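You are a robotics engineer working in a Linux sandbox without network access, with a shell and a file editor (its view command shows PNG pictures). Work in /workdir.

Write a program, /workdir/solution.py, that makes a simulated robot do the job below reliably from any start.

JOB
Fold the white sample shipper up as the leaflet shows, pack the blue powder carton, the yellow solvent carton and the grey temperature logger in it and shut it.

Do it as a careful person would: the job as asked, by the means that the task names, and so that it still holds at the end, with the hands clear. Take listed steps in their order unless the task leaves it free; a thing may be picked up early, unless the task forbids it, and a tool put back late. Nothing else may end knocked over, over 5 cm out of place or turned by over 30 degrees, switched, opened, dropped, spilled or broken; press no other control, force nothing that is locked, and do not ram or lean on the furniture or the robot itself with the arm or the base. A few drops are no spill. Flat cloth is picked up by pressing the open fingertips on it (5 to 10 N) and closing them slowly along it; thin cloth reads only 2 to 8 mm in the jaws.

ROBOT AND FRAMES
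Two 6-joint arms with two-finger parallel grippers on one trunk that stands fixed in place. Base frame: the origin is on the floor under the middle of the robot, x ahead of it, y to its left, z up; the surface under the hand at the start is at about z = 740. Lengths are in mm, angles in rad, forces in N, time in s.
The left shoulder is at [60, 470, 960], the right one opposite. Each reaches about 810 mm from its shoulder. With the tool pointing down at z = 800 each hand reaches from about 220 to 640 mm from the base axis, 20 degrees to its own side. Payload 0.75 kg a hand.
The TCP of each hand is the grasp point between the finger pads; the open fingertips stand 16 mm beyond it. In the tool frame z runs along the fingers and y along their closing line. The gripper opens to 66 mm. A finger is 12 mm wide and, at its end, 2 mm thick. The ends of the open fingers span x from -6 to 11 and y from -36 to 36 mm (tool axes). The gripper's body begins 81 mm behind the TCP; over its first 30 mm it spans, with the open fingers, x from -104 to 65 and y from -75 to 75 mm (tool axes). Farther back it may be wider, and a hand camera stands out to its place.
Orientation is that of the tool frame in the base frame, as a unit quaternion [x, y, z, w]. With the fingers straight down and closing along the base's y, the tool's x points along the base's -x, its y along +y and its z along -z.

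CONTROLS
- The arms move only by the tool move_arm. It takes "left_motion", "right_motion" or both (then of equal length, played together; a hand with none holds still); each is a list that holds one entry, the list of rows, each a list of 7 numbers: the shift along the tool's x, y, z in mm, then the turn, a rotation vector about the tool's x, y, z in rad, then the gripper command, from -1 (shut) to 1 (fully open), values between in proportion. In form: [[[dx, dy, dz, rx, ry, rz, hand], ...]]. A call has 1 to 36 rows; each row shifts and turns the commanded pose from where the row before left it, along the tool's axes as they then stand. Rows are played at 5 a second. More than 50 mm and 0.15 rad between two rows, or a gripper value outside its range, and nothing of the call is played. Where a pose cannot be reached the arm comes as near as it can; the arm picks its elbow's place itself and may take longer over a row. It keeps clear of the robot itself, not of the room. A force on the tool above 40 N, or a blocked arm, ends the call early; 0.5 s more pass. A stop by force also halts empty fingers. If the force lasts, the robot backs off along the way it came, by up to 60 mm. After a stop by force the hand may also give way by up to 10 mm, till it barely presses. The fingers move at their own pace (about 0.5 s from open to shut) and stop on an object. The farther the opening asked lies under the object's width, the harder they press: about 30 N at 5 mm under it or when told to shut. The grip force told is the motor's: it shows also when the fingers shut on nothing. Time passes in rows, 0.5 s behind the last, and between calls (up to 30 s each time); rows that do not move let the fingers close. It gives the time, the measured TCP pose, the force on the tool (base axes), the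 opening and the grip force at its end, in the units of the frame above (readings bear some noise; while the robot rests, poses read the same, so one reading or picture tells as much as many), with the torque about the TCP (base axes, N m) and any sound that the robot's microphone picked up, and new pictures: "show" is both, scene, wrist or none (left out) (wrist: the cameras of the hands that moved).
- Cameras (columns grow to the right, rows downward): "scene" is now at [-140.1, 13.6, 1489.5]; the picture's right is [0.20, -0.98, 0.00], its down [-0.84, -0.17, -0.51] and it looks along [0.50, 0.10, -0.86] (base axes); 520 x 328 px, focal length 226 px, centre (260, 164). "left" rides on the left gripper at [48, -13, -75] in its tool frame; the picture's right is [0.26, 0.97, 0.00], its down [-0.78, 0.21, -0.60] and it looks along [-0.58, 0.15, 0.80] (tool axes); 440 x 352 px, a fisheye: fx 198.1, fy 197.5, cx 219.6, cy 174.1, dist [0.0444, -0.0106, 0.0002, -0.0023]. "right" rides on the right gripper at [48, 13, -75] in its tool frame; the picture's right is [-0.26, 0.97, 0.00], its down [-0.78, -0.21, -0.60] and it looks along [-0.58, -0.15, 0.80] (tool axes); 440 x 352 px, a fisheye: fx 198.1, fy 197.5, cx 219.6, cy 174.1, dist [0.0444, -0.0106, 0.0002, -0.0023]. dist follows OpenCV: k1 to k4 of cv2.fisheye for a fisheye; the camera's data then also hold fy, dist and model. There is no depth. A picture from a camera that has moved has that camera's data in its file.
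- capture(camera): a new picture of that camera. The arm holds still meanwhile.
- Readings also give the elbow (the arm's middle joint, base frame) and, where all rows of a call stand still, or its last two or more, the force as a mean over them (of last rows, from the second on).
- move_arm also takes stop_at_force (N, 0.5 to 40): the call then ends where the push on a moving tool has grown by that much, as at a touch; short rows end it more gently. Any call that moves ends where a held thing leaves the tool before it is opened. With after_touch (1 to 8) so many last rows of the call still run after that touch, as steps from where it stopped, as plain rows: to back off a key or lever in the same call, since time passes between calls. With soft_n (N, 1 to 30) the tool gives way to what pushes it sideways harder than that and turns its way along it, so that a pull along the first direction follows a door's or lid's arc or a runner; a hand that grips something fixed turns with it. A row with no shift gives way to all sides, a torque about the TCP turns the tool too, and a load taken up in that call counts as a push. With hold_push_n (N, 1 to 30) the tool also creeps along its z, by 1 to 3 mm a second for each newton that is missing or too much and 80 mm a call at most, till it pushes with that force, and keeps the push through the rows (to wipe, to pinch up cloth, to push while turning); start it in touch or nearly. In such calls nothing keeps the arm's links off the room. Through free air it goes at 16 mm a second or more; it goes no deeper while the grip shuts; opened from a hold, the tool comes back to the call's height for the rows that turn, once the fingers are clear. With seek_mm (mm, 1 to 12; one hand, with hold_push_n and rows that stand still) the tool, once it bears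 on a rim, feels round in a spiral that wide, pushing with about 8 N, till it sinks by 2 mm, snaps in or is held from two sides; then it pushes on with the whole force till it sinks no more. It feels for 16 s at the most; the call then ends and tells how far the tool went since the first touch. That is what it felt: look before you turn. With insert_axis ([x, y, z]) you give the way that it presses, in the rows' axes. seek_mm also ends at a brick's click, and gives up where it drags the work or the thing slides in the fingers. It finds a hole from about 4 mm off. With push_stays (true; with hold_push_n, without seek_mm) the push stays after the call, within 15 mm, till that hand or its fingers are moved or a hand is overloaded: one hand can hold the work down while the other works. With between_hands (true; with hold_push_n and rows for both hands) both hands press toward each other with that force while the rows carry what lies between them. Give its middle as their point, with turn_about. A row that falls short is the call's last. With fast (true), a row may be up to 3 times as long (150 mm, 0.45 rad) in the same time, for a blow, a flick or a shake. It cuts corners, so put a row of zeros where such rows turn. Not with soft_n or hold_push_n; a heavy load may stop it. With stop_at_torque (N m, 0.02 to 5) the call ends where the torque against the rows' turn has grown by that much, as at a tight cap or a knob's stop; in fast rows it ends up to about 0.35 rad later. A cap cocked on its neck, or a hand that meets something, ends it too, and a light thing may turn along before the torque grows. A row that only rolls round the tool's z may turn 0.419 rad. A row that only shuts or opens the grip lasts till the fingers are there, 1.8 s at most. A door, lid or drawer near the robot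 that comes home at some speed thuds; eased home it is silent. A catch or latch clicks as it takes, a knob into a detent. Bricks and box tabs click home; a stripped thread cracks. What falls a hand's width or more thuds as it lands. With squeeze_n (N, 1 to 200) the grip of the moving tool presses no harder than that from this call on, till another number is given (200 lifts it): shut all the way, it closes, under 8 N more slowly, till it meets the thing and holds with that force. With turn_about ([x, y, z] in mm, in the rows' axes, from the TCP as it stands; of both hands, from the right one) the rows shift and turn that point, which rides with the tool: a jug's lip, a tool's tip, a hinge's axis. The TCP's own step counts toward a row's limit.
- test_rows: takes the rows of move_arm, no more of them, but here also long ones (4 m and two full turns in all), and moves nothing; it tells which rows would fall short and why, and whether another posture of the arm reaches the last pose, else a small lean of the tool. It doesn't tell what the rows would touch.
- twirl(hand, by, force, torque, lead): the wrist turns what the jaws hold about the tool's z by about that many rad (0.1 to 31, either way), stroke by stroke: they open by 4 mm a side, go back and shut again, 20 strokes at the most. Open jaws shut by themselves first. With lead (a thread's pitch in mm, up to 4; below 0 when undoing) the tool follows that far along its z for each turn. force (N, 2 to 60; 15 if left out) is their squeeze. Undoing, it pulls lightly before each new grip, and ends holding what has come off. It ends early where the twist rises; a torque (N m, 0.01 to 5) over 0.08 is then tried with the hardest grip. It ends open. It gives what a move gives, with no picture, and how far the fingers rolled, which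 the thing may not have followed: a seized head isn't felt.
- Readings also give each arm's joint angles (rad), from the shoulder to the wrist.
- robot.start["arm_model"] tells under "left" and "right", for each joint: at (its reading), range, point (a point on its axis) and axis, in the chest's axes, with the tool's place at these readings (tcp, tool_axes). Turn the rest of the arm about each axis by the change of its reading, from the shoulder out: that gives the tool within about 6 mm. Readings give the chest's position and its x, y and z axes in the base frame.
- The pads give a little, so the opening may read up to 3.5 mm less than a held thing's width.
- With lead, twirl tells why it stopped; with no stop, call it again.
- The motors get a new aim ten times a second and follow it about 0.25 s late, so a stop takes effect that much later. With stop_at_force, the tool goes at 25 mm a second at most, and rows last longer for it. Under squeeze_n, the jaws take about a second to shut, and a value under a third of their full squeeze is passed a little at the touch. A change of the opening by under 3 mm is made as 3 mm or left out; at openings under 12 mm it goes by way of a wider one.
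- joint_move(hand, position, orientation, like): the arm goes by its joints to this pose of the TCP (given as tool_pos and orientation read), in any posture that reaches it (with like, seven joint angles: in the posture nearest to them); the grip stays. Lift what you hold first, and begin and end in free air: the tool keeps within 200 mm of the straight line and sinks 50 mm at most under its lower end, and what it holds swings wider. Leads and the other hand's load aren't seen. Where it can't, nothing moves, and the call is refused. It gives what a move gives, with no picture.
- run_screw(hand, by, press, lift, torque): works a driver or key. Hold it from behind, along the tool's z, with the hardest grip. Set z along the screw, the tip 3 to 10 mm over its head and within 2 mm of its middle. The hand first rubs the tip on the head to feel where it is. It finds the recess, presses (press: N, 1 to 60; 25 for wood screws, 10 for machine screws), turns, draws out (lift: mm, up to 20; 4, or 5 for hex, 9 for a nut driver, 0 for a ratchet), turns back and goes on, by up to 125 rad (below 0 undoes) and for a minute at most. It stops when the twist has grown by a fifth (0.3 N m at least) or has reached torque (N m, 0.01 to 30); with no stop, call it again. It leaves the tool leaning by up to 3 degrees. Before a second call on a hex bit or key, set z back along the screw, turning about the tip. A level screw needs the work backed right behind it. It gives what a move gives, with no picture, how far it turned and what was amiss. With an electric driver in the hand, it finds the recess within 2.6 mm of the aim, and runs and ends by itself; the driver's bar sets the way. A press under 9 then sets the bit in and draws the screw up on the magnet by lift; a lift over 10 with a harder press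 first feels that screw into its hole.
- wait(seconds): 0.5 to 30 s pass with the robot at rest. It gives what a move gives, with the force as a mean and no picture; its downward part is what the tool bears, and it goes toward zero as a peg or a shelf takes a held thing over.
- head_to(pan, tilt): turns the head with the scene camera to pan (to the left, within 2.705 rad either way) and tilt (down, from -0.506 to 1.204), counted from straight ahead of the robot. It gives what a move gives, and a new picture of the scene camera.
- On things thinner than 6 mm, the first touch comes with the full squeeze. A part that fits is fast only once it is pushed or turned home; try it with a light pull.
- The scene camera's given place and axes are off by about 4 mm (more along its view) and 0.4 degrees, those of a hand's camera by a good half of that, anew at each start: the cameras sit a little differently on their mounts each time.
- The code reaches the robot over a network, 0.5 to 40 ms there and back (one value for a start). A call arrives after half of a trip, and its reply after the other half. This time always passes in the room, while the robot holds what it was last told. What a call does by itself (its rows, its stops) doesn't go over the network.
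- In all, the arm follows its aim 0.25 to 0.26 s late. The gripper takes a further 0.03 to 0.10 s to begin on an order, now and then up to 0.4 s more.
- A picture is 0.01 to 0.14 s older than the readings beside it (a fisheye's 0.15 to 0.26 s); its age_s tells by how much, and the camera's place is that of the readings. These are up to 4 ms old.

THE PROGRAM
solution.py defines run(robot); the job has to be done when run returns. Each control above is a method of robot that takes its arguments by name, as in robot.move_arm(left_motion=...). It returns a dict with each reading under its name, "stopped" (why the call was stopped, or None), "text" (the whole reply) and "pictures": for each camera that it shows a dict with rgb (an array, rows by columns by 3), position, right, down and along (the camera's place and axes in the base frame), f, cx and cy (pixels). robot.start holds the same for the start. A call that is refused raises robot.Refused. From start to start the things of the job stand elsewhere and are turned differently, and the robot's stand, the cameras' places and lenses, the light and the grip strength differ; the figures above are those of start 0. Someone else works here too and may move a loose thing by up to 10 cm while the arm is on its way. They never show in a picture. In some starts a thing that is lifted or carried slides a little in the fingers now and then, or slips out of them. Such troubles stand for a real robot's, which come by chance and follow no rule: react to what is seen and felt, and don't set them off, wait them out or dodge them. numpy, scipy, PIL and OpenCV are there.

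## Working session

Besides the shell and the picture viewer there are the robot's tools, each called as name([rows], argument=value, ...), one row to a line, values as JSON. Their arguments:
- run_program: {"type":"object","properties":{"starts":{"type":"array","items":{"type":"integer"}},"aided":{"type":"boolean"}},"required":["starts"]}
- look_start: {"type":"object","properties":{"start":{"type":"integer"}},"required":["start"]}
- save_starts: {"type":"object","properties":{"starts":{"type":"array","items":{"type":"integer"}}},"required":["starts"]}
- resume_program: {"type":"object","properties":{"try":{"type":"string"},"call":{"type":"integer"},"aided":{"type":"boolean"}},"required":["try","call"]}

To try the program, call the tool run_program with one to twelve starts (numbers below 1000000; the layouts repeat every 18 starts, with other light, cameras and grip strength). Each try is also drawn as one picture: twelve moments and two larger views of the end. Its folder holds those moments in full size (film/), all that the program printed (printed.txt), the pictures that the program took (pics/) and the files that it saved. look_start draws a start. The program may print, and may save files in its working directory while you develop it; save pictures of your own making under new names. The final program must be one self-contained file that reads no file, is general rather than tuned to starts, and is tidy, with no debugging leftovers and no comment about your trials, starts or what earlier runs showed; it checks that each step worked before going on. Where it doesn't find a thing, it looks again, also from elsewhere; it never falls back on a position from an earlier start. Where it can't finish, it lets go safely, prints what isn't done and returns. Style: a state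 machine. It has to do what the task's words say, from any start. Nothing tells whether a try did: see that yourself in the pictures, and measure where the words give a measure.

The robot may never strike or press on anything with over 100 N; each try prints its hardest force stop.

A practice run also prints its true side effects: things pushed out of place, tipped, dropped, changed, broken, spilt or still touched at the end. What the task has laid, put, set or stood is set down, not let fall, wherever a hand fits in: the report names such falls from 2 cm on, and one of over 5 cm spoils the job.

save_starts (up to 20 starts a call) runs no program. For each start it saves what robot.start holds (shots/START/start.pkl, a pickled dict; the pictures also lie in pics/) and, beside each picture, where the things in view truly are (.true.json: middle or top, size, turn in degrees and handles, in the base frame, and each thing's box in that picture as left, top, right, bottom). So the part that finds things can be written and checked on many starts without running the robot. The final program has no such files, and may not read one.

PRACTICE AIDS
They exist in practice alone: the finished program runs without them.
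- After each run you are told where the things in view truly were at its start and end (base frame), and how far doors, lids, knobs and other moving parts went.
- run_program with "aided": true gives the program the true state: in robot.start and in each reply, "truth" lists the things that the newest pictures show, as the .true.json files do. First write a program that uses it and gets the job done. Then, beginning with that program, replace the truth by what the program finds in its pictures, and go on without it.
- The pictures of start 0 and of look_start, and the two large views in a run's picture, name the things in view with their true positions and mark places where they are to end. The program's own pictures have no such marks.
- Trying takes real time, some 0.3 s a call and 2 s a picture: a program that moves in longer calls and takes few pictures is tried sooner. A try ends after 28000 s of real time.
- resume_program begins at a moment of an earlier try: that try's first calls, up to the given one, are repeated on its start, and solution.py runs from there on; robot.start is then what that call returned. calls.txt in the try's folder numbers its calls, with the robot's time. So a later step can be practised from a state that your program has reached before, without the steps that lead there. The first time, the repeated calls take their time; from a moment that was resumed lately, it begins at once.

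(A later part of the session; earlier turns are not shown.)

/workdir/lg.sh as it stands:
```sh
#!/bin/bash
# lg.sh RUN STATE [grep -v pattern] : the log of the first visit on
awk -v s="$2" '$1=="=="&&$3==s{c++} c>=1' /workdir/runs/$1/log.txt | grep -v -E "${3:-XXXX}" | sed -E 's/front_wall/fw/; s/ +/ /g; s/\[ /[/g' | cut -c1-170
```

```bash
cd /workdir && cat fin/b_vis.py; cat harness.py; cat tmp/ld.py mo.py
```

```text
# ---------------------------------------------------------------------------- pictures

BRIGHT, DIM, DARK = 2, 1, 0
MAP_STEP = 4.0
MAP_X, MAP_Y = np.arange(40, 960, MAP_STEP), np.arange(-640, 760, MAP_STEP)
MAP_POINTS = np.stack([*np.meshgrid(MAP_X, MAP_Y, indexing='ij'), np.full((len(MAP_X), len(MAP_Y)), TABLE)], -1)


def sample(image, pixels):
    """Bilinear lookup at (column, row) positions; zero outside the image."""
    flat = pixels.reshape(len(pixels), -1, 2).astype(np.float32)
    return cv2.remap(image, flat[..., 0], flat[..., 1], cv2.INTER_LINEAR).reshape(pixels.shape[:-1] + image.shape[2:])


def map_pixels(points):
    return (points[..., 1::-1] - [MAP_Y[0], MAP_X[0]]) / MAP_STEP


def ramp(values, low, high):
    return np.clip((values - low) / (high - low), 0, 1).astype(np.float32)


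def picture_pose(picture):
    axes = np.array([picture['right'], picture['down'], picture['along']], float).T
    return Pose(picture['position'], Rotation.from_matrix(axes).as_matrix())


class View:
    """One picture, with soft masks for the teal table, white card, grey things, and blue and yellow print.

    `brink` is the x of the table's front edge; nearer things are seen against the floor or the robot.
    """

    def __init__(self, camera, picture, mount, brink):
        self.camera, self.brink = camera, brink
        self.focal = np.array([picture['f'], picture.get('fy', picture['f'])])
        self.centre = np.array([picture['cx'], picture['cy']]) - (0 if 'dist' in picture else 0.5)
        self.fisheye = picture.get('dist')
        self.read = self.pose = picture_pose(picture)
        self.joints = None if mount is None else inverse(camera, self.read @ mount.inverse())
        self.jitter = np.zeros(6)
        self.rgb = np.asarray(picture['rgb'], np.float32)
        self.light = self.rgb @ np.float32([0.6, 0.2, 0.2])
        self._classify()

    def _classify(self):
        smooth = cv2.GaussianBlur(self.rgb, (0, 0), 0.5 if self.fisheye is None else 1.0) + 4
        red, green, blue = np.moveaxis(smooth, -1, 0)
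        cyan, cold = np.log(green / red), np.log(blue / green)
        likely = (cyan > 0.17) & (cyan < 0.9) & (abs(cold) < 0.25) & (green > 50)
        on_work_area = self.project(MAP_POINTS[60:140, 95:280].reshape(-1, 3)).round().astype(int)
        on_work_area = on_work_area[((on_work_area >= 0) & (on_work_area < red.shape[::-1])).all(1)]
        area = np.zeros(red.shape, np.uint8)
        area[on_work_area[:, 1], on_work_area[:, 0]] = 1
        likely &= cv2.dilate(area, np.ones((5, 5), np.uint8)) > 0
        if likely.sum() < 300:
            self.table = self.card = self.grey = self.blue = self.yellow = np.zeros(red.shape, np.float32)
            return
        likely &= green > 0.65 * np.percentile(green[likely], 80)
        colour = np.median(smooth[likely], axis=0)
        tint = np.log(colour[1] / colour[0])
        cyan, cold = cyan / tint, cold - np.log(colour[2] / colour[1])
        cold *= 1 + 1.5 * ramp(blue, 225, 255) * (cold > 0)
        self.blue = ramp(cold, 0.12, 0.25) * ramp(blue / colour[2], 0.5, 0.7)
        self.yellow = ramp(-cold, 0.25, 0.5) * ramp(red / colour[0], 0.8, 1.2)
        self.table = ramp(cyan, 0.5, 0.8) * ramp(abs(cold), 0.2, 0.1) * ramp(green / colour[1], 0.4, 0.55)
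        self.card = ramp(cyan, 0.7, 0.45) * ramp(red / colour[0], 1.1, 1.4)
        self.grey = ramp(cyan, 0.7, 0.45) * ramp(red / colour[0], 0.85, 1.15)

    def project(self, points):
        local = (points - self.pose.p) @ self.pose.R
        across = np.hypot(local[..., 0], local[..., 1]) + 1e-9
        angle = np.minimum(np.arctan2(across, local[..., 2]), 1.45)
        if self.fisheye is None:
            radius = np.tan(angle)
        else:
            radius = angle * np.polyval([*self.fisheye[::-1], 1], angle ** 2)
        return self.centre + self.focal * local[..., :2] * (radius / across)[..., None]

    def from_above(self, mask):
        """A mask laid out on the table's plane."""
        return sample(mask, self.project(MAP_POINTS))

    def shadow(self, points, height=TABLE):
        """Where points appear to lie on a level plane."""
        rays = points - self.pose.p
        return self.pose.p + rays * (height - self.pose.p[2]) / np.minimum(rays[..., 2:], -1)


def face_light(frame, eye):
    """How bright the face of a panel that the eye sees should be, and whether that is its inner face."""
    inner = (eye - frame.p) @ frame.R[:, 2] > 0
    rising = frame.R[2, 2] if inner else -frame.R[2, 2]
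    return (BRIGHT if rising > 0.5 else DIM if inner and rising > -0.35 else DARK), inner


def first_hit(body, frames, eye, points):
    """Along the rays through the points: how far the first panel lies (1 at the point), and its light."""
    depth, light = np.full(len(points), np.inf), np.full(len(points), DARK)
    for panel, (mask, corner) in body.stencils.items():
        shade, inner = face_light(frames[panel], eye)
        origin, rays = frames[panel].inverse() @ eye, (points - eye) @ frames[panel].R
        reach = (body.thickness * inner - origin[2]) / np.where(abs(rays[:, 2]) < 1e-6, 1e-6, rays[:, 2])
        spots = np.clip(origin[:2] + rays[:, :2] * reach[:, None] - corner, -9, 999)
        hit = (sample(mask, spots) > 0.3) & (reach > 0) & (reach < depth)
        depth[hit], light[hit] = reach[hit], shade
    return depth, light


class Outline:
    """Points on a body's visible edges in a view, each with the way from bright to dark in the picture."""

    def __init__(self, view, body, changes=None):
        frames, eye = body.frames(changes), view.pose.p
        parts = []
        for index, (panel, (rim, ways, cut)) in enumerate(body.rims.items()):
            frame = frames[panel]
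            shade, inner = face_light(frame, eye)
            near, far = (frame @ (rim + UP * body.thickness * top) for top in (inner, not inner))
            parts.append((near, far, ways @ frame.R.T, np.cross(ways, UP) @ frame.R.T, cut,
                          np.full(len(rim), shade), np.full(len(rim), index)))
        near, far, ways, outs, cut, shade, panels = (np.concatenate(column) for column in zip(*parts))
        sideways = unit(np.cross(near - eye, ways))
        sideways *= np.sign((sideways * outs).sum(1))[:, None]
        pixel = np.linalg.norm(near - eye, axis=1) / view.focal[0]
        rim_width = np.maximum(((far - near) * sideways).sum(1), 0) / pixel
        step = sideways * pixel[:, None]
        seen = first_hit(body, frames, eye, near - outs)[0] > 0.99
        depth, inside = first_hit(body, frames, eye, near - 2 * step)
        seen &= np.isfinite(depth) & (depth > 0.95) & (inside >= shade) & (pixel > 0.2)
        depth, outside = first_hit(body, frames, eye, near + (rim_width[:, None] + 2) * step)
        seen &= depth > 0.97
        free = np.isinf(depth)
        falling = (shade > DARK) & ((outside == DARK) | (cut & (rim_width > 2)))
        rising = (shade == DARK) & (outside == BRIGHT) & cut
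        points = near + step * (rim_width * rising)[:, None]
        pixels = view.project(points)
        along = unit(view.project(points + ways) - pixels)
        across = np.stack([along[:, 1], -along[:, 0]], 1)
        across *= (np.sign(((view.project(points + step) - pixels) * across).sum(1)) * (1 - 2 * rising))[:, None]
        keep = seen & (falling | rising) & ((pixels > 3) & (pixels < np.array(view.rgb.shape[1::-1]) - 4)).all(1)
        self.points, self.pixels, self.across, self.panels = points[keep], pixels[keep], across[keep], panels[keep]
        self.free, self.rim_width = free[keep], rim_width[keep]
        self.over_brink = view.shadow(self.points)[:, 0] < view.brink + 12

    def backdrop(self, view, pixels):
        """How much the pixels that belong to each point look like what lies behind the body there."""
        return np.where(self.over_brink[:, None], 1 - sample(view.card, pixels), sample(view.table, pixels))

    def find_edges(self, view, reach):
        """How far from each point the bright card ends, and where such an edge shows at all."""
        steps = np.arange(-reach - 3, reach + 3.1, 0.5)
        line = self.pixels[:, None] + steps[:, None] * self.across[:, None]
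        along = self.across[:, None, ::-1] * [1, -1]
        before, light, after = (sample(view.light, line + shift * along) for shift in (-1, 0, 1))
        light = (before + 2 * light + after) / 4
        drop, sideways = light[:, 4:-8] - light[:, 8:-4], abs(before - after)[:, 6:-6]
        beyond = self.backdrop(view, line[:, 6:-6] + (self.rim_width[:, None, None] + 2.5) * self.across[:, None])
        valid = np.where(self.free[:, None], beyond > 0.5, reach <= 3) & (sample(view.card, line[:, 3:-9]) > 0.5)
        merit = drop * valid * (drop > 2 * sideways) * (1 - 0.5 * (steps[6:-6] / (reach + 1)) ** 2)
        best = np.clip(merit.argmax(1), 1, merit.shape[1] - 2)
        rows = np.arange(len(best))
        before, peak, after = (drop[rows, best + k] for k in (-1, 0, 1))
        found = (merit[rows, best] > 15) & (peak >= 0.9 * np.maximum(before, after))
        fine = np.clip(0.5 * (before - after) / np.minimum(before - 2 * peak + after, -1e-3), -1, 1)
        return steps[6:-6][best] + 0.5 * fine, found

    def agreement(self, view):
        """Counts of free edge points with card inside and none outside, and with table on both sides."""
        if not self.free.any():
            return 0.0, 0.0
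        gap = 1.5 if view.fisheye is None else 4
        inner, outer = self.pixels - gap * self.across, self.pixels + (gap + self.rim_width[:, None]) * self.across
        return (sample(view.card, inner) @ (self.backdrop(view, outer[:, None])[:, 0] * self.free),
                sample(view.table, inner) @ (sample(view.table, outer) * self.free))


class Eyes:
    """Fits bodies to pictures, and learns how the joints and cameras are off their readings.

    The errors of a camera are six joint offsets, its shift and turn on the mount, and the
    number of pixels by which bright card bleeds over an edge.
    """

    HAND_DOUBT = [1.2, 1.2, 1.2, 1.8, 1.8, 1.8, 1.5, 1.5, 3.0, 0.25, 0.25, 0.25, 0.4]
    SCENE_DOUBT = [1e-3] * 6 + [4, 4, 6, 0.4, 0.4, 0.4, 0.3]
    JITTER = np.array([0.5, 0.5, 0.5, 0.12, 0.12, 0.12])
    BLOCKS = {'left': slice(0, 13), 'right': slice(13, 26), 'scene': slice(26, 39)}

    def __init__(self, start):
        self.errors, self.brink = np.zeros(39), 0.0
        self.cov = np.diag(np.square(2 * self.HAND_DOUBT + self.SCENE_DOUBT))
        self.mounts = {side: read_tool(start, side).inverse() @ picture_pose(start['pictures'][side]) for side in SIGN}

    def joint_offsets(self, side):
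        return self.errors[self.BLOCKS[side]][:6].copy()

    def view(self, camera, picture):
        view = View(camera, picture, self.mounts.get(camera), self.brink)
        self._place(view, self.errors)
        return view

    def _place(self, view, errors):
        """Set the view's pose, and give the camera's twist for each error and each jitter."""
        own, pose, twists = errors[self.BLOCKS[view.camera]], view.read, np.zeros((18, 6))
        if view.joints is not None:
            tool, axes, origins = chain(view.camera, view.joints + own[:6])
            pose = tool @ self.mounts[view.camera]
            twists[:6] = np.hstack([np.cross(origins, axes), axes]) * RAD
        pose = pose @ Pose(own[6:9], rot(own[9:12]))
        view.pose = Pose(pose.p + view.jitter[:3], rot(view.jitter[3:]) @ pose.R)
        for first, axes in ((6, pose.R.T), (12, np.eye(3))):
            twists[first:first + 3, :3] = axes
            twists[first + 3:first + 6] = np.hstack([np.cross(view.pose.p, axes), axes]) * RAD
        return twists

    @staticmethod
    def _body_slopes(body, wrenches, panels):
        """How the outline's points move outward with each entry of the body's state."""
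        frames = body.frames()
        turn = lambda point, axis: wrenches @ np.r_[np.cross(point, axis), axis] * RAD
        slopes = [wrenches[:, 0], wrenches[:, 1], turn(body.pose.p, UP)]
        for hinge in body.hinges:
            point, axis = body.crease(hinge)
            carried = np.array([body.carries(hinge, panel) for panel in body.panels])
            slopes.append(turn(frames[hinge] @ point, frames[hinge].R @ axis) * carried[panels])
        return np.stack(slopes, 1)

    def fit(self, body, views, reaches=(10, 6, 3, 2, 2), learn=False):
        """Adjust the body's state to the edges in the views, and count the edge points that match.

        With `learn`, the errors of joints and cameras found on the way are kept.
        """
        keys, size = list(body.state), len(body.state)
        prior = np.r_[self.errors, [body[key] for key in keys], np.zeros(6 * len(views))]
        guess = np.r_[prior[:39 + size], np.ravel([view.jitter for view in views])]
        stiffness = np.diag(np.r_[np.ones(39), list(body.doubt.values()), np.tile(self.JITTER, len(views))] ** -2.0)
        stiffness[:39, :39] = np.linalg.inv(self.cov)
        for reach in reaches:
            rows, misses, noise, spread = [np.zeros((0, len(guess)))], [[]], [[]], [[]]
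            for number, view in enumerate(views):
                twists = self._place(view, guess)
                outline = Outline(view, body)
                if not len(outline.points):
                    continue
                pixels = max(1.5, reach / 2) if view.fisheye is None else reach
                offsets, found = outline.find_edges(view, pixels)
                points, across = outline.points[found], outline.across[found]
                slope = np.stack([((view.project(points + step) - outline.pixels[found]) * across).sum(1)
                                  for step in np.eye(3) * 0.1], 1) / 0.1
                wrenches = np.hstack([slope, np.cross(points, slope)])
                block, own = self.BLOCKS[view.camera], 39 + size + 6 * number
                row = np.zeros((len(points), len(guess)))
                row[:, block] = np.c_[-wrenches @ twists[:12].T, np.ones(len(points))]
                row[:, 39:39 + size] = self._body_slopes(body, wrenches, outline.panels[found])
                row[:, own:own + 6] = -wrenches @ twists[12:].T
                rows.append(row)
                misses.append(offsets[found] - guess[block][12])
                noise.append(np.hypot(0.6, 0.8 * np.linalg.norm(slope, axis=1)))
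                spread.append(np.full(len(points), pixels / 4))
            rows, misses, noise, spread = (np.concatenate(part) for part in (rows, misses, noise, spread))
            step = np.zeros(len(guess))
            for tolerance in (3, 1.5, 1, 1):
                weight = 1 / (1 + ((misses - rows @ step) / (tolerance * np.maximum(spread, noise / 2))) ** 2) / noise ** 2
                normal = stiffness + rows.T @ (rows * weight[:, None])
                step = np.linalg.solve(normal, rows.T @ (weight * misses) + stiffness @ (prior - guess))
            guess += step
            body.state.update(zip(keys, guess[39:]))
< truncated lines 269-298 >
...)
                          for step in np.eye(3)], 1) * [1, 1, 0]
        inner, outer = (map_pixels(spots + way * 8 * unit(ahead)) + shifts[:, None, ::-1] / MAP_STEP for way in (-1, 1))
        scores = (sample(card, inner) * sample(table, outer) - 0.7 * sample(table, inner)).sum(1)
        results.append((scores.max(), *(shifts[scores.argmax()] + [body['x'], body['y']]), yaw))
    return sorted(results, reverse=True)


def align(view, body):
    """Shift a hand camera's view so that it roughly agrees with the body; tell whether it shows the body."""
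    found = search(view, body, body['yaw'] + np.arange(-8, 9, 2), grid(48, 4))
    if not found or found[0][0] < 12:
        return False
    _, x, y, yaw = found[0]
    moved = body.pose @ (on_table(x, y, yaw).inverse() @ view.pose.p)
    view.jitter = np.r_[moved - view.pose.p, 0, 0, body['yaw'] - yaw]
    return True


def grid(reach, step):
    line = np.arange(-reach, reach + 0.1, step)
    return np.array(list(itertools.product(line, line)))


def mask_of(points, margin=0):
    """The convex hull of points as a mask on the map of the table, grown by a margin."""
    mask = np.zeros(MAP_POINTS.shape[:2], np.uint8)
    hull = cv2.convexHull(map_pixels(points).round().astype(np.int32))
    cv2.fillConvexPoly(mask, hull, 1)
    cv2.polylines(mask, [hull], True, 1, 1 + 2 * round(margin / MAP_STEP))
    return mask > 0


def footprint(view, body, margin):
    """The part of the table's map that a body hides."""
    frames = body.frames()
    return np.any([mask_of(view.shadow(frames[panel] @ rim), margin) for panel, (rim, _, _) in body.rims.items()], 0)


def blobs(mask):
    """The connected parts of a mask, largest first."""
    count, labels, stats, _ = cv2.connectedComponentsWithStats(mask.astype(np.uint8))
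    return [labels == k for k in sorted(range(1, count), key=lambda k: -stats[k, 4])[:12]]


def grown(mask, cells):
    return cv2.dilate(mask.astype(np.uint8), np.ones((2 * cells + 1,) * 2, np.uint8)) > 0


class Table:
    """The table top as the scene camera shows it, and what stands at its back."""

    def __init__(self, view, blank):
        covered = footprint(view, blank, 8)
        teal = view.from_above(view.table) > 0.7
        top = blobs(grown(~grown(~teal, 2), 2) | covered)[0]
        self.edge = cv2.convexHull(MAP_POINTS[top & ~covered][:, :2].astype(np.float32))
        self.front = self.edge[:, 0, 0].min()
        white = (view.from_above(view.card) > 0.5) & ~covered & (MAP_POINTS[..., 0] > 480)
        standing = sum((blob for blob in blobs(white) if blob.sum() > 500), np.zeros_like(white)) > 0
        foot = MAP_POINTS[standing & grown(top, 2)][::3]
        self.back = foot[abs(foot[:, 1] - 50) < 250, 0].min(initial=self.front + 420)
        self.wall = (foot[:, None] + np.outer(np.arange(0, 300, 30), [0.15, 0, 1])).reshape(-1, 3)

    def margin(self, point):
        """How far inside the table's visible edge a point lies."""
        return cv2.pointPolygonTest(self.edge, (float(point[0]), float(point[1])), True)


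def item_colour(view, name):
    return {'blue carton': view.blue, 'yellow carton': view.yellow}.get(name, view.card)


def closed(image, size):
    return cv2.morphologyEx(image, cv2.MORPH_CLOSE, cv2.getStructuringElement(cv2.MORPH_ELLIPSE, (size, size)))


def item_evidence(view, item, points, tray):
    """How much these points speak for or against an item. In the tray, only colour or print tell it from card."""
    own, pixels = item_colour(view, item.name), view.project(points)
    others = sum(colour for colour in (view.blue, view.yellow) if colour is not own)
    if tray is None:
        return closed(sample(np.maximum(own, 0.8 * view.grey * (1 - others)) - view.table - others, pixels), 9)
    if item.name == 'logger':
        paper = closed(view.light, 7)
        floor = (abs(tray.inverse() @ points - [0, 3, 0])[..., :2] < [76, 46]).all(-1)
        marks = sample(ramp(1 - view.light / (paper + 10), 0.12, 0.22) * closed(view.grey, 7), pixels) * floor
    else:
        marks = sample(own, pixels)
    return 1.3 * closed(marks, 17) - 2 * closed(sample(others, pixels), 17) - 0.3


def match_item(view, item, reach, tray=None):
    """Set the item to its best place within reach of its present one; give the share of it that shows."""
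    step, half = 1.5, 70 + reach
    line = np.arange(-half, half + 0.1, step)
    middle = item.pose @ (UP * item.thickness)
    evidence = item_evidence(view, item, middle + np.stack([*np.meshgrid(line, line), np.zeros((len(line),) * 2)], -1), tray)
    outline = np.array([(x, y, 0) for x, y in item.panels['base'][3]])
    results = []
    for yaw in np.arange(0, 180, 3):
        top, bottom = (view.shadow(on_table(item['x'], item['y'], yaw) @ (outline + UP * z), middle[2])
                       for z in (item.thickness, 0))
        template = np.zeros((len(line) - 2 * int(reach / step),) * 2, np.float32)
        for corners, weight in ((np.vstack([top, bottom]), 0.3), (top, 1.0)):
            spots = ((corners - middle)[:, :2] / step + (len(template) - 1) / 2) * 8
            cv2.fillConvexPoly(template, cv2.convexHull(spots.astype(np.int32)), weight, shift=3)
        scores = cv2.GaussianBlur(cv2.matchTemplate(evidence, template, cv2.TM_CCORR), (0, 0), 1)
        _, score, _, place = cv2.minMaxLoc(scores)
        results.append((score, *((np.array(place) - (len(scores) - 1) / 2) * step), yaw, score / template.sum()))
    results = np.array(results)
    results[:, 0] += np.roll(results[:, 0], 1) + np.roll(results[:, 0], -1)
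    _, dx, dy, yaw, share = results[results[:, 0].argmax()]
    item.state.update(x=item['x'] + dx, y=item['y'] + dy, yaw=yaw)
    return share


def find_item(view, item, table, others):
    """Look for an item anywhere on the table, but not where other bodies are; tell whether it was found."""
    mask = view.from_above(item_colour(view, item.name)) > 0.4
    if item.name == 'logger':
        mask &= ~grown(view.from_above(np.maximum(view.blue, view.yellow)) > 0.4, 4)
        mask &= ~np.any([footprint(view, body, 6) for body in others], 0)
    teal = view.from_above(view.table)
    best = (0.12, None)
    for blob in blobs(grown(mask, 1)):
        middle = MAP_POINTS[blob].mean(0)
        if 40 < blob.sum() < 600 and table.margin(middle) > -70 and middle[0] < table.back + 40:
            item.state.update(zip('xy', view.shadow(middle, TABLE + item.thickness)))
            share = match_item(view, item, 24)
            surround = teal[footprint(view, item, 28) & ~footprint(view, item, 16)].mean()
            if share > 0.3:
                best = max(best, (share * surround, dict(item.state)), key=lambda entry: entry[0])
    item.state.update(best[1] or {})
    return best[1] is not None
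# ---- practice harness: snapshots, truth against estimates
import pickle, sys, time, traceback
np.set_printoptions(precision=1, suppress=True, linewidth=250, legacy='1.25')
SHORT={'left side':'LS','right side':'RS','left front ear':'LFE','right front ear':'RFE','left back ear':'LBE','right back ear':'RBE','front wall':'FW','wall top':'WT','inner wall':'IW','back wall':'BW','lid':'LID','flap':'FL','left wing':'LW','right wing':'RW'}
TRUE_NAMES={'lid flap':'flap','left lid wing':'left wing','right lid wing':'right wing'}
ITEM_TRUE={'logger':'grey temperature logger','blue carton':'blue powder carton','yellow carton':'yellow solvent carton'}
H=dict(calls=0,truth={},off=np.zeros(2),t0=time.time())
_print=print
def print(*a,loud=False):
    with open('log.txt','a') as f: _print(*a,file=f)
    t=' '.join(map(str,a))
    if OPT.get('loud') or any(k in t for k in('Setback','SETBACK','END','Not done','heard')): _print(t[:230])
def where(n=2):
    f=sys._getframe(2);out=[]
    while f:
        if f.f_code.co_name[0] not in '<_' and f.f_code.co_name not in('run','look','step','track','play'): out.append(f.f_code.co_name)
        f=f.f_back
    return '.'.join(out[:n][::-1])
_call=Rig.call
def _c(self,name,**kw):
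    w=where(3);shown=name=='move_arm' and any(s in w for s in OPT.get('show',()))
    if shown: kw['show']='both'
    H['calls']+=1;r=_call(self,name,**kw)
    for t in r.get('truth',[]): H['truth'][t['name']]=t
    for c,p in r.get('pictures',{}).items():
        pickle.dump({**p,'rgb':cv2.imencode('.png',p['rgb'])[1]},open(f"c{H['calls']}_{c}.pic",'wb'))
    H.setdefault('ring',[]);H['last_reply']={k:v for k,v in r.items() if k not in('pictures','truth')}
    with open('replies.pkl','ab') as f: pickle.dump((H['calls'],name,w,kw,H['last_reply'],r.get('truth')),f)
    for l in r['text'].splitlines():
        if l.startswith('heard'): print(H['calls'],where(),l)
    if shown:
        b=H['job'].box.pose;A=true_angles();last=H.setdefault('last',{});ch={SHORT[n]:round(a) for n,a in A.items() if n in SHORT and abs(a-last.get(n,0))>1.5};last.update({n:a for n,a in A.items() if n in SHORT and SHORT[n] in ch})
        t=H['truth'].get('white sample shipper',{})
        print(H['calls'],' >',where(2),*[f"{a.side[0]} {b.inverse()@(self.tool(a)@TIP)} F{(b.R.T@self.reply[a.side+'_contact_force']).round()} w{self.opening(a)}" for a in self.arms if a.side+'_motion' in kw],*[f'{v:.0f}' for v in (*t.get('centre',[]),t.get('yaw',0),t.get('tilt',0))],*[f'{k}{v}' for k,v in ch.items()])
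    return r
Rig.call=_c
def true_angles():
    return {TRUE_NAMES.get(n[21:],n[21:]):t['now'] for n,t in H['truth'].items() if 'now' in t and n.startswith('white sample shipper')}
def report(cell,full=False):
    b=cell.box;t=H['truth'].get('white sample shipper')
    if t is None: return f"est {b['x']:.0f} {b['y']:.0f} {b['yaw']:.0f} "+' '.join(f'{SHORT[k]}{b[k]:.0f}' for k in SHORT if abs(b[k])>3)
    A=true_angles();last=H.setdefault('last',{});out=[]
    for k,a in A.items():
        if k in SHORT and (abs(a-last.get(k,0))>2.5 or abs(b[k]-a)>4 or full and abs(a)>3): out.append(f'{SHORT[k]}{a:.0f}({b[k]-a:+.0f})');last[k]=a
    z='' if t['centre'][2]<743 and not t['tilt'] else f" z{t['centre'][2]:.0f} tilt{t['tilt']}"
    return f"at {t['centre'][0]:.0f} {t['centre'][1]:.0f} {t['yaw']:.0f}{z} err {b['x']-t['centre'][0]:.0f} {b['y']-t['centre'][1]:.0f} {wrap(b['yaw']-t['yaw']):.0f} "+' '.join(out)
_fit=Eyes.fit
def _f(self,body,views,*a,**k):
    n=_fit(self,body,views,*a,**k);H.setdefault('fits',[]).append(f"{n}-{sum(Outline(v,body).agreement(v)[1] for v in views):.0f}");return n
Eyes.fit=_f
_track=Workcell.best_fit
def _t(self,views,*a,**k):
    H['fits']=[]
    try: return _track(self,views,*a,**k)
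    finally: print(H['calls'],where(),' '.join(H['fits']),report(self))
Workcell.best_fit=_t
_cal=Workcell.calibrate
def _k(self,n):
    _cal(self,n);print(H['calls'],'cal',H['fits'][-1],report(self),self.left.offsets,self.right.offsets)
Workcell.calibrate=_k
_learn=Eyes.learn_height
def _l(self,side,slopes,miss): print(H['calls'],where(),side,'miss %.1f'%miss);_learn(self,side,slopes,miss)
Eyes.learn_height=_l
def item_err(it):
    t=H['truth'].get(ITEM_TRUE[it.name])
    return f"{it.name[:4]} {it['x']:.0f} {it['y']:.0f} {it['yaw']:.0f}"+(f" (err {it['x']-t['centre'][0]:.0f} {it['y']-t['centre'][1]:.0f} {wrap(it['yaw']-t['yaw'],180):.0f}{' TILT %d'%t['tilt'] if t['tilt'] else ''})" if t else '')
_items=Workcell.find_items
def _i(self,names):
    _items(self,names);print(H['calls'],'items',*[item_err(self.items[n]) for n in names])
Workcell.find_items=_i
_match=match_item
def match_item(view,item,reach,*a):
    s=_match(view,item,reach,*a)
    if where(1) not in('find_item',) and view.camera!='scene': print(H['calls'],'match %.2f'%s,item_err(item))
    return s
_play=Rig.play
def _p(self,*paths,**k):
    global ROWS_PER_CALL
    ROWS_PER_CALL=OPT.get('split',36) if any(s in where(3) for s in OPT.get('show',())) else 36
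    return _play(self,*paths,**k)
Rig.play=_p
class _Pk(pickle.Pickler):
    def persistent_id(s,o):
        if o is H['robot']: return 'robot'
        if isinstance(o,type) and globals().get(o.__name__) is o: return o.__name__
class _Un(pickle.Unpickler):
    def persistent_load(s,k): return H['robot'] if k=='robot' else globals()[k]
class Halt(Exception): pass
def _state(name):
    f=getattr(Job,name)
    def step(self):
        self.rig.reply={k:v for k,v in self.rig.reply.items() if k!='pictures'}
        _Pk(open(f"snap{H['calls']}.pkl",'wb')).dump((self,{k:H[k] for k in('calls','truth')}))
        print(f"== {H['calls']} {self.state.name} t={self.rig.reply['time_s']:.0f} real={time.time()-H['t0']:.0f}")
        if self.state.name in OPT.get('stop',''): raise Halt
        try: return f(self)
        except Setback as e:
            print(H['calls'],'SETBACK',[(x.name,x.lineno) for x in traceback.extract_tb(e.__traceback__)[1:] if x.name[0]!='_'][:4]);H['sb']=H.get('sb',0)+1
            if H['sb']>OPT.get('setbacks',4): print(e);raise Halt
            raise
    setattr(Job,name,step)
for _n in 'survey calibrate_arms clear place sides front_ears back_ears front_wall lock lid tucks pack shut check'.split(): _state(_n)
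def run(robot):
    H['robot']=robot
    if OPT.get('resume'):
        job,h=_Un(open('/workdir/runs/'+OPT['resume']+'.pkl','rb')).load();H.update(h)
    else: job=Job(robot)
    H['job']=job
    if OPT.get('pre'): exec(OPT['pre'])
    try: job.run()
    except Halt: print('halted')
    print('END',f"t={job.rig.reply['time_s']:.0f} real={time.time()-H['t0']:.0f}",report(job,True))
import sys,glob,pickle
for f in sorted(glob.glob('fin/[a-f]_*.py')): exec(compile(open(f).read(),f,'exec'))
exec(open('tv.py').read().split('\n',2)[2]);import json
class _Un(pickle.Unpickler):
    def persistent_load(s,k): return None if k=='robot' else globals()[k]
    def find_class(s,m,n): return globals()[n] if n in globals() and not m.startswith(('numpy','collections','builtins')) else super().find_class(m,n)
def snap(run,k): return _Un(open(f'runs/{run}/snap{k}.pkl','rb')).load()[0]
def pic(run,k,cam):
    p=pickle.load(open(f'runs/{run}/c{k}_{cam}.pic','rb'));p['rgb']=cv2.imdecode(p['rgb'],1);return p
def replies(run):
    out={};f=open(f'runs/{run}/replies.pkl','rb')
    while True:
        try: r=pickle.load(f);out[r[0]]=r[1:]
        except EOFError: return out
"""mo.py RUN scale cols 214r 214s ... -> tmp/a.png (pictures saved by the harness, by call number)"""
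import sys,cv2,pickle,numpy as np
d=sys.argv[1];k=float(sys.argv[2]);n=int(sys.argv[3]);ims=[]
for f in sys.argv[4:]:
    cam={'r':'right','l':'left','s':'scene','S':'scene'}[f[-1]]
    im=cv2.imdecode(pickle.load(open(f'runs/{d}/c{f[:-1]}_{cam}.pic','rb'))['rgb'],1)[:,:,::-1]
    if f[-1]=='s': im=cv2.resize(im[110:260,195:382],(440,352),interpolation=cv2.INTER_CUBIC)
    elif f[-1]=='S': im=cv2.resize(im[:,55:465],(440,352))
    else: im=im[::-1,::-1]
    im=cv2.resize((255*(im/255.)**.8).astype(np.uint8),None,fx=k,fy=k,interpolation=cv2.INTER_CUBIC);cv2.putText(im,f,(3,14),0,.5,(0,255,255),1);ims.append(im)
while len(ims)%n: ims.append(ims[0]*0)
cv2.imwrite('tmp/a.png',np.vstack([np.hstack(ims[i:i+n]) for i in range(0,len(ims),n)]))
```

```bash
cd /workdir && ls runs | tail -8; ./lg.sh 047_start3 SHUT; echo ------; ./lg.sh 047_start10 SHUT; echo -----; ./lg.sh 047_start12 TUCKS; echo ----;  ./lg.sh 047_start4 SHUT; ./lg.sh 047_start13 SHUT; ./lg.sh 047_start8 SHUT
```

```text
045_start3
045_start4
047_start10
047_start12
047_start13
047_start3
047_start4
047_start8
== 222 SHUT t=722 real=494
223 shut 249-0 at 387 -28 1 err -2 -2 -1 LFE90(-9)
== 233 CHECK t=753 real=510
239 check.inspect 76-59 65-37 50-42 15-64 at 378 -86 9 err 9 49 -0 FL79(+8) LID23(-25) LBE89(-0) LFE90(-9) BW36(+52) WT84(-2) IW95(+1)
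239 check.inspect 98-46 99-46 100-46 71-37 at 378 -86 9 err 10 41 -0 FL79(+11) LID23(-27) LFE90(-9) BW36(+50)
239 check.inspect 101-46 at 378 -86 9 err 10 40 -0 FL79(+11) LID23(-28) LFE90(-9) BW36(+50)
239 SETBACK [('check', 1858), ('inspect', 1084), ('track', 1064)]
Setback while checking the shipper: the shipper is not as it was expected.
244 recover.find_box 89-4 at 378 -86 9 err -18 35 -0 FL79(+11) LID23(-28) LFE90(-9) BW36(+50)
== 244 CHECK t=788 real=527
250 check.inspect 109-7 109-14 42-0 90-19 at 378 -86 9 err -10 37 -0 FL79(+13) LID29(-20) LFE90(-9) BW47(+29)
250 check.inspect 108-9 110-9 109-9 65-7 at 378 -86 9 err -10 37 -0 FL79(+14) LID29(-19) LFE90(-9) BW47(+29)
250 check.inspect 112-9 at 378 -86 9 err -10 37 -0 FL79(+14) LID29(-19) LFE90(-9) BW47(+28)
== 250 SHUT t=812 real=537
251 shut 62-8 at 378 -86 9 err -12 36 -0 FL79(+14) LID29(-19) LFE90(-9) BW47(+28)
== 261 CHECK t=848 real=554
267 check.inspect 26-0 58-4 52-15 59-3 at 385 -111 14 err -22 60 -1 FL79(+6) LID23(-13) LFE90(-9) BW30(+55) LW83(+5)
267 check.inspect 64-4 74-8 76-3 77-4 at 385 -111 14 err -23 60 -1 FL79(-10) LID23(-14) LFE90(-9) BW30(+56) LW83(+5)
267 check.inspect 76-4 at 385 -111 14 err -23 62 -1 FL79(-11) LID23(-14) LFE90(-9) BW30(+57) LW83(+5)
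== 267 SHUT t=873 real=567
268 shut 60-1 at 385 -111 14 err -26 65 -1 FL78(-10) LID30(-20) LFE90(-9) BW46(+40) LW83(+5)
== 278 CHECK t=909 real=585
284 check.inspect 12-49 50-3 54-0 17-29 at 384 -104 16 err -27 55 -1 FL79(+6) LID22(-22) LFE90(-9) BW29(+64) LW82(+7)
284 check.inspect 65-1 64-1 66-1 64-1 at 384 -104 16 err -27 52 -1 FL79(-7) LID22(-24) LFE90(-9) BW29(+64) LW82(+7)
284 check.inspect 67-1 at 384 -104 16 err -27 53 -1 FL79(-8) LID22(-24) LFE90(-9) BW29(+64) LW82(+7)
== 284 SHUT t=935 real=597
285 shut 66-0 at 384 -104 16 err -20 52 -1 FL75(-5) LID31(-33) LFE90(-9) BW48(+45) LW82(+7)
== 295 CHECK t=971 real=615
301 check.inspect 12-46 52-12 35-33 38-20 at 377 -114 22 err -18 67 -1 FL75(+6) LID20(-20) LFE90(-9) BW27(+68) LW82(+7)
301 check.inspect 78-2 74-3 45-5 78-2 at 377 -114 22 err -29 62 -0 LID20(-21) LFE90(-9) BW27(+69) LW82(+7)
301 check.inspect 73-2 at 377 -114 22 err -33 61 -0 LID20(-21) LFE90(-9) BW27(+69) LW82(+7)
== 301 SHUT t=997 real=627
302 shut 66-0 at 377 -114 22 err -35 62 0 FL75(-4) LID30(-32) LFE90(-9) BW47(+49) LW82(+7)
303 SETBACK [('shut', 1835), ('line', 874), ('to', 863), ('solve', 800)]
Setback while shutting the lid: the left arm does not reach [322. 9. 838.].
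Setback while shutting the lid: the shipper is not to be seen.
Setback while shutting the lid: the shipper is not to be seen.
Setback while shutting the lid: the shipper is not to be seen.
Setback while shutting the lid: the shipper is not to be seen.
Setback while shutting the lid: the shipper is not to be seen.
Setback while shutting the lid: the shipper is not to be seen.
Setback while shutting the lid: the shipper is not to be seen.
Not done: shutting the lid and all that follows.
END t=1072 real=657 at 377 -115 22 err -35 63 0 RW89(+1) FL75(-4) RBE89(-1) LID30(-32) LS89(+2) LBE89(+0) LFE90(-9) BW47(+49) RS89(+0) LW82(+7) RFE90(-1) FW89(+0) WT85(-4
------
== 232 SHUT t=749 real=500
233 shut 179-0 at 378 -33 0 err 2 1 0 IW92(+5) WT87(-4) LFE90(-8)
== 243 CHECK t=781 real=519
249 check.inspect 33-3 110-6 77-7 39-0 at 374 -73 4 err 8 30 -0 LW78(+11) IW91(+7) LID29(-34) BW39(+49) FL80(+8) WT88(-5) LFE90(-8)
249 check.inspect 119-6 118-6 81-1 113-7 at 374 -73 4 err 9 28 -0 LW78(+11) IW91(+8) LID29(-34) BW39(+49) FL80(+9) WT88(-5) LFE90(-8)
249 check.inspect 117-7 at 374 -73 4 err 9 28 -0 LW78(+11) IW91(+7) LID29(-34) BW39(+49) FL80(+9) WT88(-5) LFE90(-8)
== 249 SHUT t=806 real=531
250 shut 88-3 at 374 -73 4 err 0 30 -0 LW78(+11) IW91(+7) LID32(-37) BW50(+38) FL80(+10) WT88(-5) LFE90(-8)
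== 260 CHECK t=841 real=549
266 check.inspect 27-0 39-18 62-2 33-0 at 377 -107 11 err -11 57 -1 LW76(+12) IW90(+9) LID25(-29) BW32(+58) WT90(-6) LFE90(-8)
266 check.inspect 70-2 69-2 62-1 68-2 at 377 -107 11 err -12 56 -0 LW76(+12) IW90(+9) LID25(-30) BW32(+58) WT90(-6) LFE90(-8)
266 check.inspect 64-1 at 377 -107 11 err -17 55 -0 LW76(+12) IW90(+9) LID25(-30) BW32(+58) WT90(-6) LFE90(-8)
== 266 SHUT t=867 real=560
267 shut 64-0 at 377 -107 11 err -19 55 -0 LW76(+12) IW90(+8) LID28(-33) BW45(+45) WT90(-6) LFE90(-8)
== 277 CHECK t=903 real=578
283 check.inspect 51-0 53-2 52-0 42-23 at 378 -112 17 err -16 48 -2 LW76(+12) IW90(+8) LID22(+60) BW29(+66) FL79(+8) WT90(-6) LFE90(-8)
283 check.inspect 60-0 71-0 61-0 62-0 at 378 -112 17 err -16 42 1 LW76(+12) IW90(+8) LID22(+61) BW29(+65) FL79(-82) WT90(-6) LFE90(-8)
283 check.inspect 40-0 at 378 -112 17 err -13 40 -3 LW76(+12) IW90(+8) LID22(+60) BW29(+65) FL79(-81) WT90(-6) LFE90(-8)
The shipper is folded, packed and shut.
END t=929 real=590 at 378 -112 17 err -13 40 -3 LW76(+12) LBE89(+0) LS89(+0) IW90(+8) LID22(+60) BW29(+65) FL79(-81) WT90(-6) LFE90(-8) FW89(-1) RFE90(-3) RW87(+1) RBE89(
-----
== 208 TUCKS t=619 real=453
210 tucks.move_tray 146-0 at 389 12 -40 err -1 5 1 
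211 tucks.take 192-0 at 388 12 -40 err -1 3 1 LFE90(-4)
216 tucks.fold 172-0 175-18 152-36 at 387 12 -40 err 0 4 1 LW88(+5) LFE90(-4)
== 216 TUCKS t=653 real=471
217 tucks.take 185-0 at 387 12 -40 z743 tilt0 err -1 5 1 LFE90(-5)
219 SETBACK [('tucks', 1772), ('fold', 1345), ('play', 986)]
Setback while folding the wings and the flap: a move ended early: left hand out of reach, approached as far as the arm can: row 21 (row 21: the arm would meet the other a
225 recover.find_box 91-3 at 386 13 -39 err -11 -8 2 FL48(-47) LFE90(-5)
230 recover.inspect 290-28 296-28 292-28 275-2 at 386 13 -39 err -2 3 0 FL48(-46) LID0(+40) BW40(-24) LFE90(-6)
230 recover.inspect 277-2 282-2 280-2 277-2 at 386 13 -39 err -2 4 0 FL48(-46) LID0(+41) BW40(-24) LFE90(-6)
230 recover.inspect 279-2 291-6 282-2 278-6 at 386 13 -39 err -2 4 0 FL48(-46) LID0(+41) BW40(-25) LFE90(-7)
230 recover.inspect 280-2 280-2 281-2 284-2 at 386 13 -39 err -2 3 0 FL48(-44) LID0(+41) BW40(-25) LFE90(-8)
230 recover.inspect 285-2 at 386 13 -39 err -2 3 -0 FL48(-44) LID0(+41) BW40(-25) WT81(+4) LFE90(-8)
== 230 TUCKS t=696 real=494
232 tucks.move_tray 133-1 at 386 13 -39 err -2 4 -0 FL48(-44) LID0(+40) BW40(-25) WT81(+4) LFE90(-8)
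234 tucks.move_tray 110-1 at 386 13 -40 err -2 5 0 FL48(-43) LID0(+41) BW40(-24) LFE90(-8)
235 tucks.take 140-2 at 386 14 -40 err -2 3 1 FL47(-43) LID0(+41) BW40(-24) LFE90(-8)
237 SETBACK [('tucks', 1772), ('fold', 1345), ('play', 986)]
Setback while folding the wings and the flap: a move ended early: left hand out of reach, approached as far as the arm can: row 24 (row 24: the arm would meet the other a
243 recover.find_box 139-1 at 371 -5 -41 err -3 3 0 FL46(-42) LID0(+40) BW39(-24) LFE90(-8)
248 recover.inspect 309-2 329-25 313-22 328-27 at 371 -5 -41 err -2 3 0 FL46(-42) LID0(+40) BW39(-24) WT81(+4) LFE90(-9)
248 recover.inspect 310-2 312-2 312-2 303-20 at 371 -5 -41 err -2 3 0 FL46(-42) LID0(+40) BW39(-24) WT81(+5) LFE90(-8)
248 recover.inspect 310-2 312-3 322-3 320-3 at 371 -5 -41 err -2 3 0 FL46(-42) LW88(-20) LID0(+39) BW39(-24) WT81(+5) LFE90(-8)
248 recover.inspect 322-3 324-3 326-3 325-3 at 371 -5 -41 err -2 3 0 FL46(-41) LW88(-20) LID0(+39) BW39(-24) WT81(+5) LFE90(-8)
248 recover.inspect 324-3 at 371 -5 -41 err -2 3 0 FL46(-41) LW88(-20) LID0(+39) BW39(-24) WT81(+5) LFE90(-8)
== 248 TUCKS t=753 real=525
250 tucks.move_tray 160-1 at 371 -5 -41 err -2 4 -0 FL46(-41) LW88(-20) LID0(+38) BW39(-25) WT81(+5) LFE90(-8)
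252 tucks.move_tray 141-1 at 385 13 -40 err -2 4 0 FL46(-40) LW88(-20) LID0(+39) BW39(-25) WT82(+5) IW99(-5) LFE90(-8)
253 tucks.take 145-4 at 385 13 -40 err -1 2 0 FL46(-39) LW88(-20) LID0(+39) BW39(-25) WT82(+5) IW99(-5) LFE90(-8)
255 SETBACK [('tucks', 1772), ('fold', 1345), ('play', 986)]
a move ended early: left hand out of reach, approached as far as the arm can: row 15 (row 15: the arm would meet the other arm; short by 3.0 mm and 0.105 rad)
halted
END t=776 real=538 at 387 13 -41 z742 tilt1 err -3 2 1 RBE88(-2) RS89(-0) RW88(-0) RFE90(-4) FL46(-39) LW69(-1) LID4(+35) BW73(-58) LBE88(-1) FW90(-1) WT82(+5) IW99(-5) L
----
== 233 SHUT t=775 real=513
234 shut 204-0 at 384 -26 1 err 1 -2 -1 LFE90(-8) WT87(-4) IW92(+4) RFE90(-4)
== 244 CHECK t=807 real=530
250 check.inspect 345-0 335-0 204-1 319-0 at 383 -29 1 err 1 -1 -1 LFE90(-8) LBE89(-2) BW87(+0) WT92(-9) IW87(+9) LID94(-1) RFE90(-5) FL85(+2)
250 check.inspect 350-0 411-0 349-0 338-0 at 383 -29 1 err 1 -2 -1 LFE90(-8) WT92(-8) IW87(+9) RFE90(-7) FL85(-26)
250 check.inspect 381-0 at 383 -29 1 err 1 -3 -1 LFE90(-9) WT92(-6) IW87(+9) RFE90(-8) FL85(-26)
The shipper is folded, packed and shut.
END t=833 real=542 at 383 -29 1 err 1 -3 -1 LS89(+4) LFE90(-9) LBE89(-2) FW89(-2) BW87(-1) WT92(-6) LW87(-1) IW87(+9) LID94(-0) RFE90(-8) RS89(+3) FL85(-26) RW88(+0) RBE8
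== 251 SHUT t=794 real=509
252 shut 178-0 at 382 -31 -1 err 4 3 1 LFE90(-7) IW89(+8) WT90(-8)
== 262 CHECK t=826 real=526
268 check.inspect 366-0 367-0 367-0 139-79 at 382 -39 -1 err 3 3 1 FL87(+0) LID93(+0) LFE90(-7) BW87(-1) IW89(+8) WT90(-9)
268 check.inspect 366-0 445-0 377-29 402-0 at 382 -39 -1 err 3 2 1 LS89(+4) FL87(-27) LFE90(-7) IW89(+8) WT90(-9) RFE90(-6)
268 check.inspect 404-0 at 382 -39 -1 err 2 2 1 LS89(+4) FL87(-27) LFE90(-8) IW89(+8) WT90(-8) RFE90(-8)
The shipper is folded, packed and shut.
END t=852 real=538 at 382 -39 -1 err 2 2 1 LW88(-1) LBE89(-2) LS89(+4) FL87(-27) LID93(+1) LFE90(-8) BW87(-1) IW89(+8) WT90(-8) FW89(-2) RW88(+2) RBE89(-1) RS89(+2) RFE90
== 266 SHUT t=822 real=529
267 shut 168-0 at 377 -32 -1 err -1 1 0 LFE90(-7) RFE90(-6)
== 277 CHECK t=854 real=546
283 check.inspect 375-0 368-0 362-0 228-6 at 377 -37 -1 err -2 0 -0 BW87(-3) LID94(+2) FL86(+2) LBE90(-1) LS89(+3) LFE90(-7) RFE90(-6)
283 check.inspect 375-0 453-0 420-12 373-0 at 377 -37 -1 err -2 -1 -0 FL86(-25) LFE90(-8) RFE90(-7) WT82(+4)
283 check.inspect 363-0 at 377 -37 -1 err -2 -0 -0 FL86(-25) LFE90(-8) RFE90(-7) WT82(+6)
The shipper is folded, packed and shut.
END t=880 real=557 at 377 -37 -1 err -2 -0 -0 BW87(-4) LID94(+3) RW87(-1) RBE90(-1) FL86(-25) RS89(+2) LW88(+1) LBE90(-1) LS89(+4) FW89(+1) LFE90(-8) RFE90(-7) WT82(+6) I
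```

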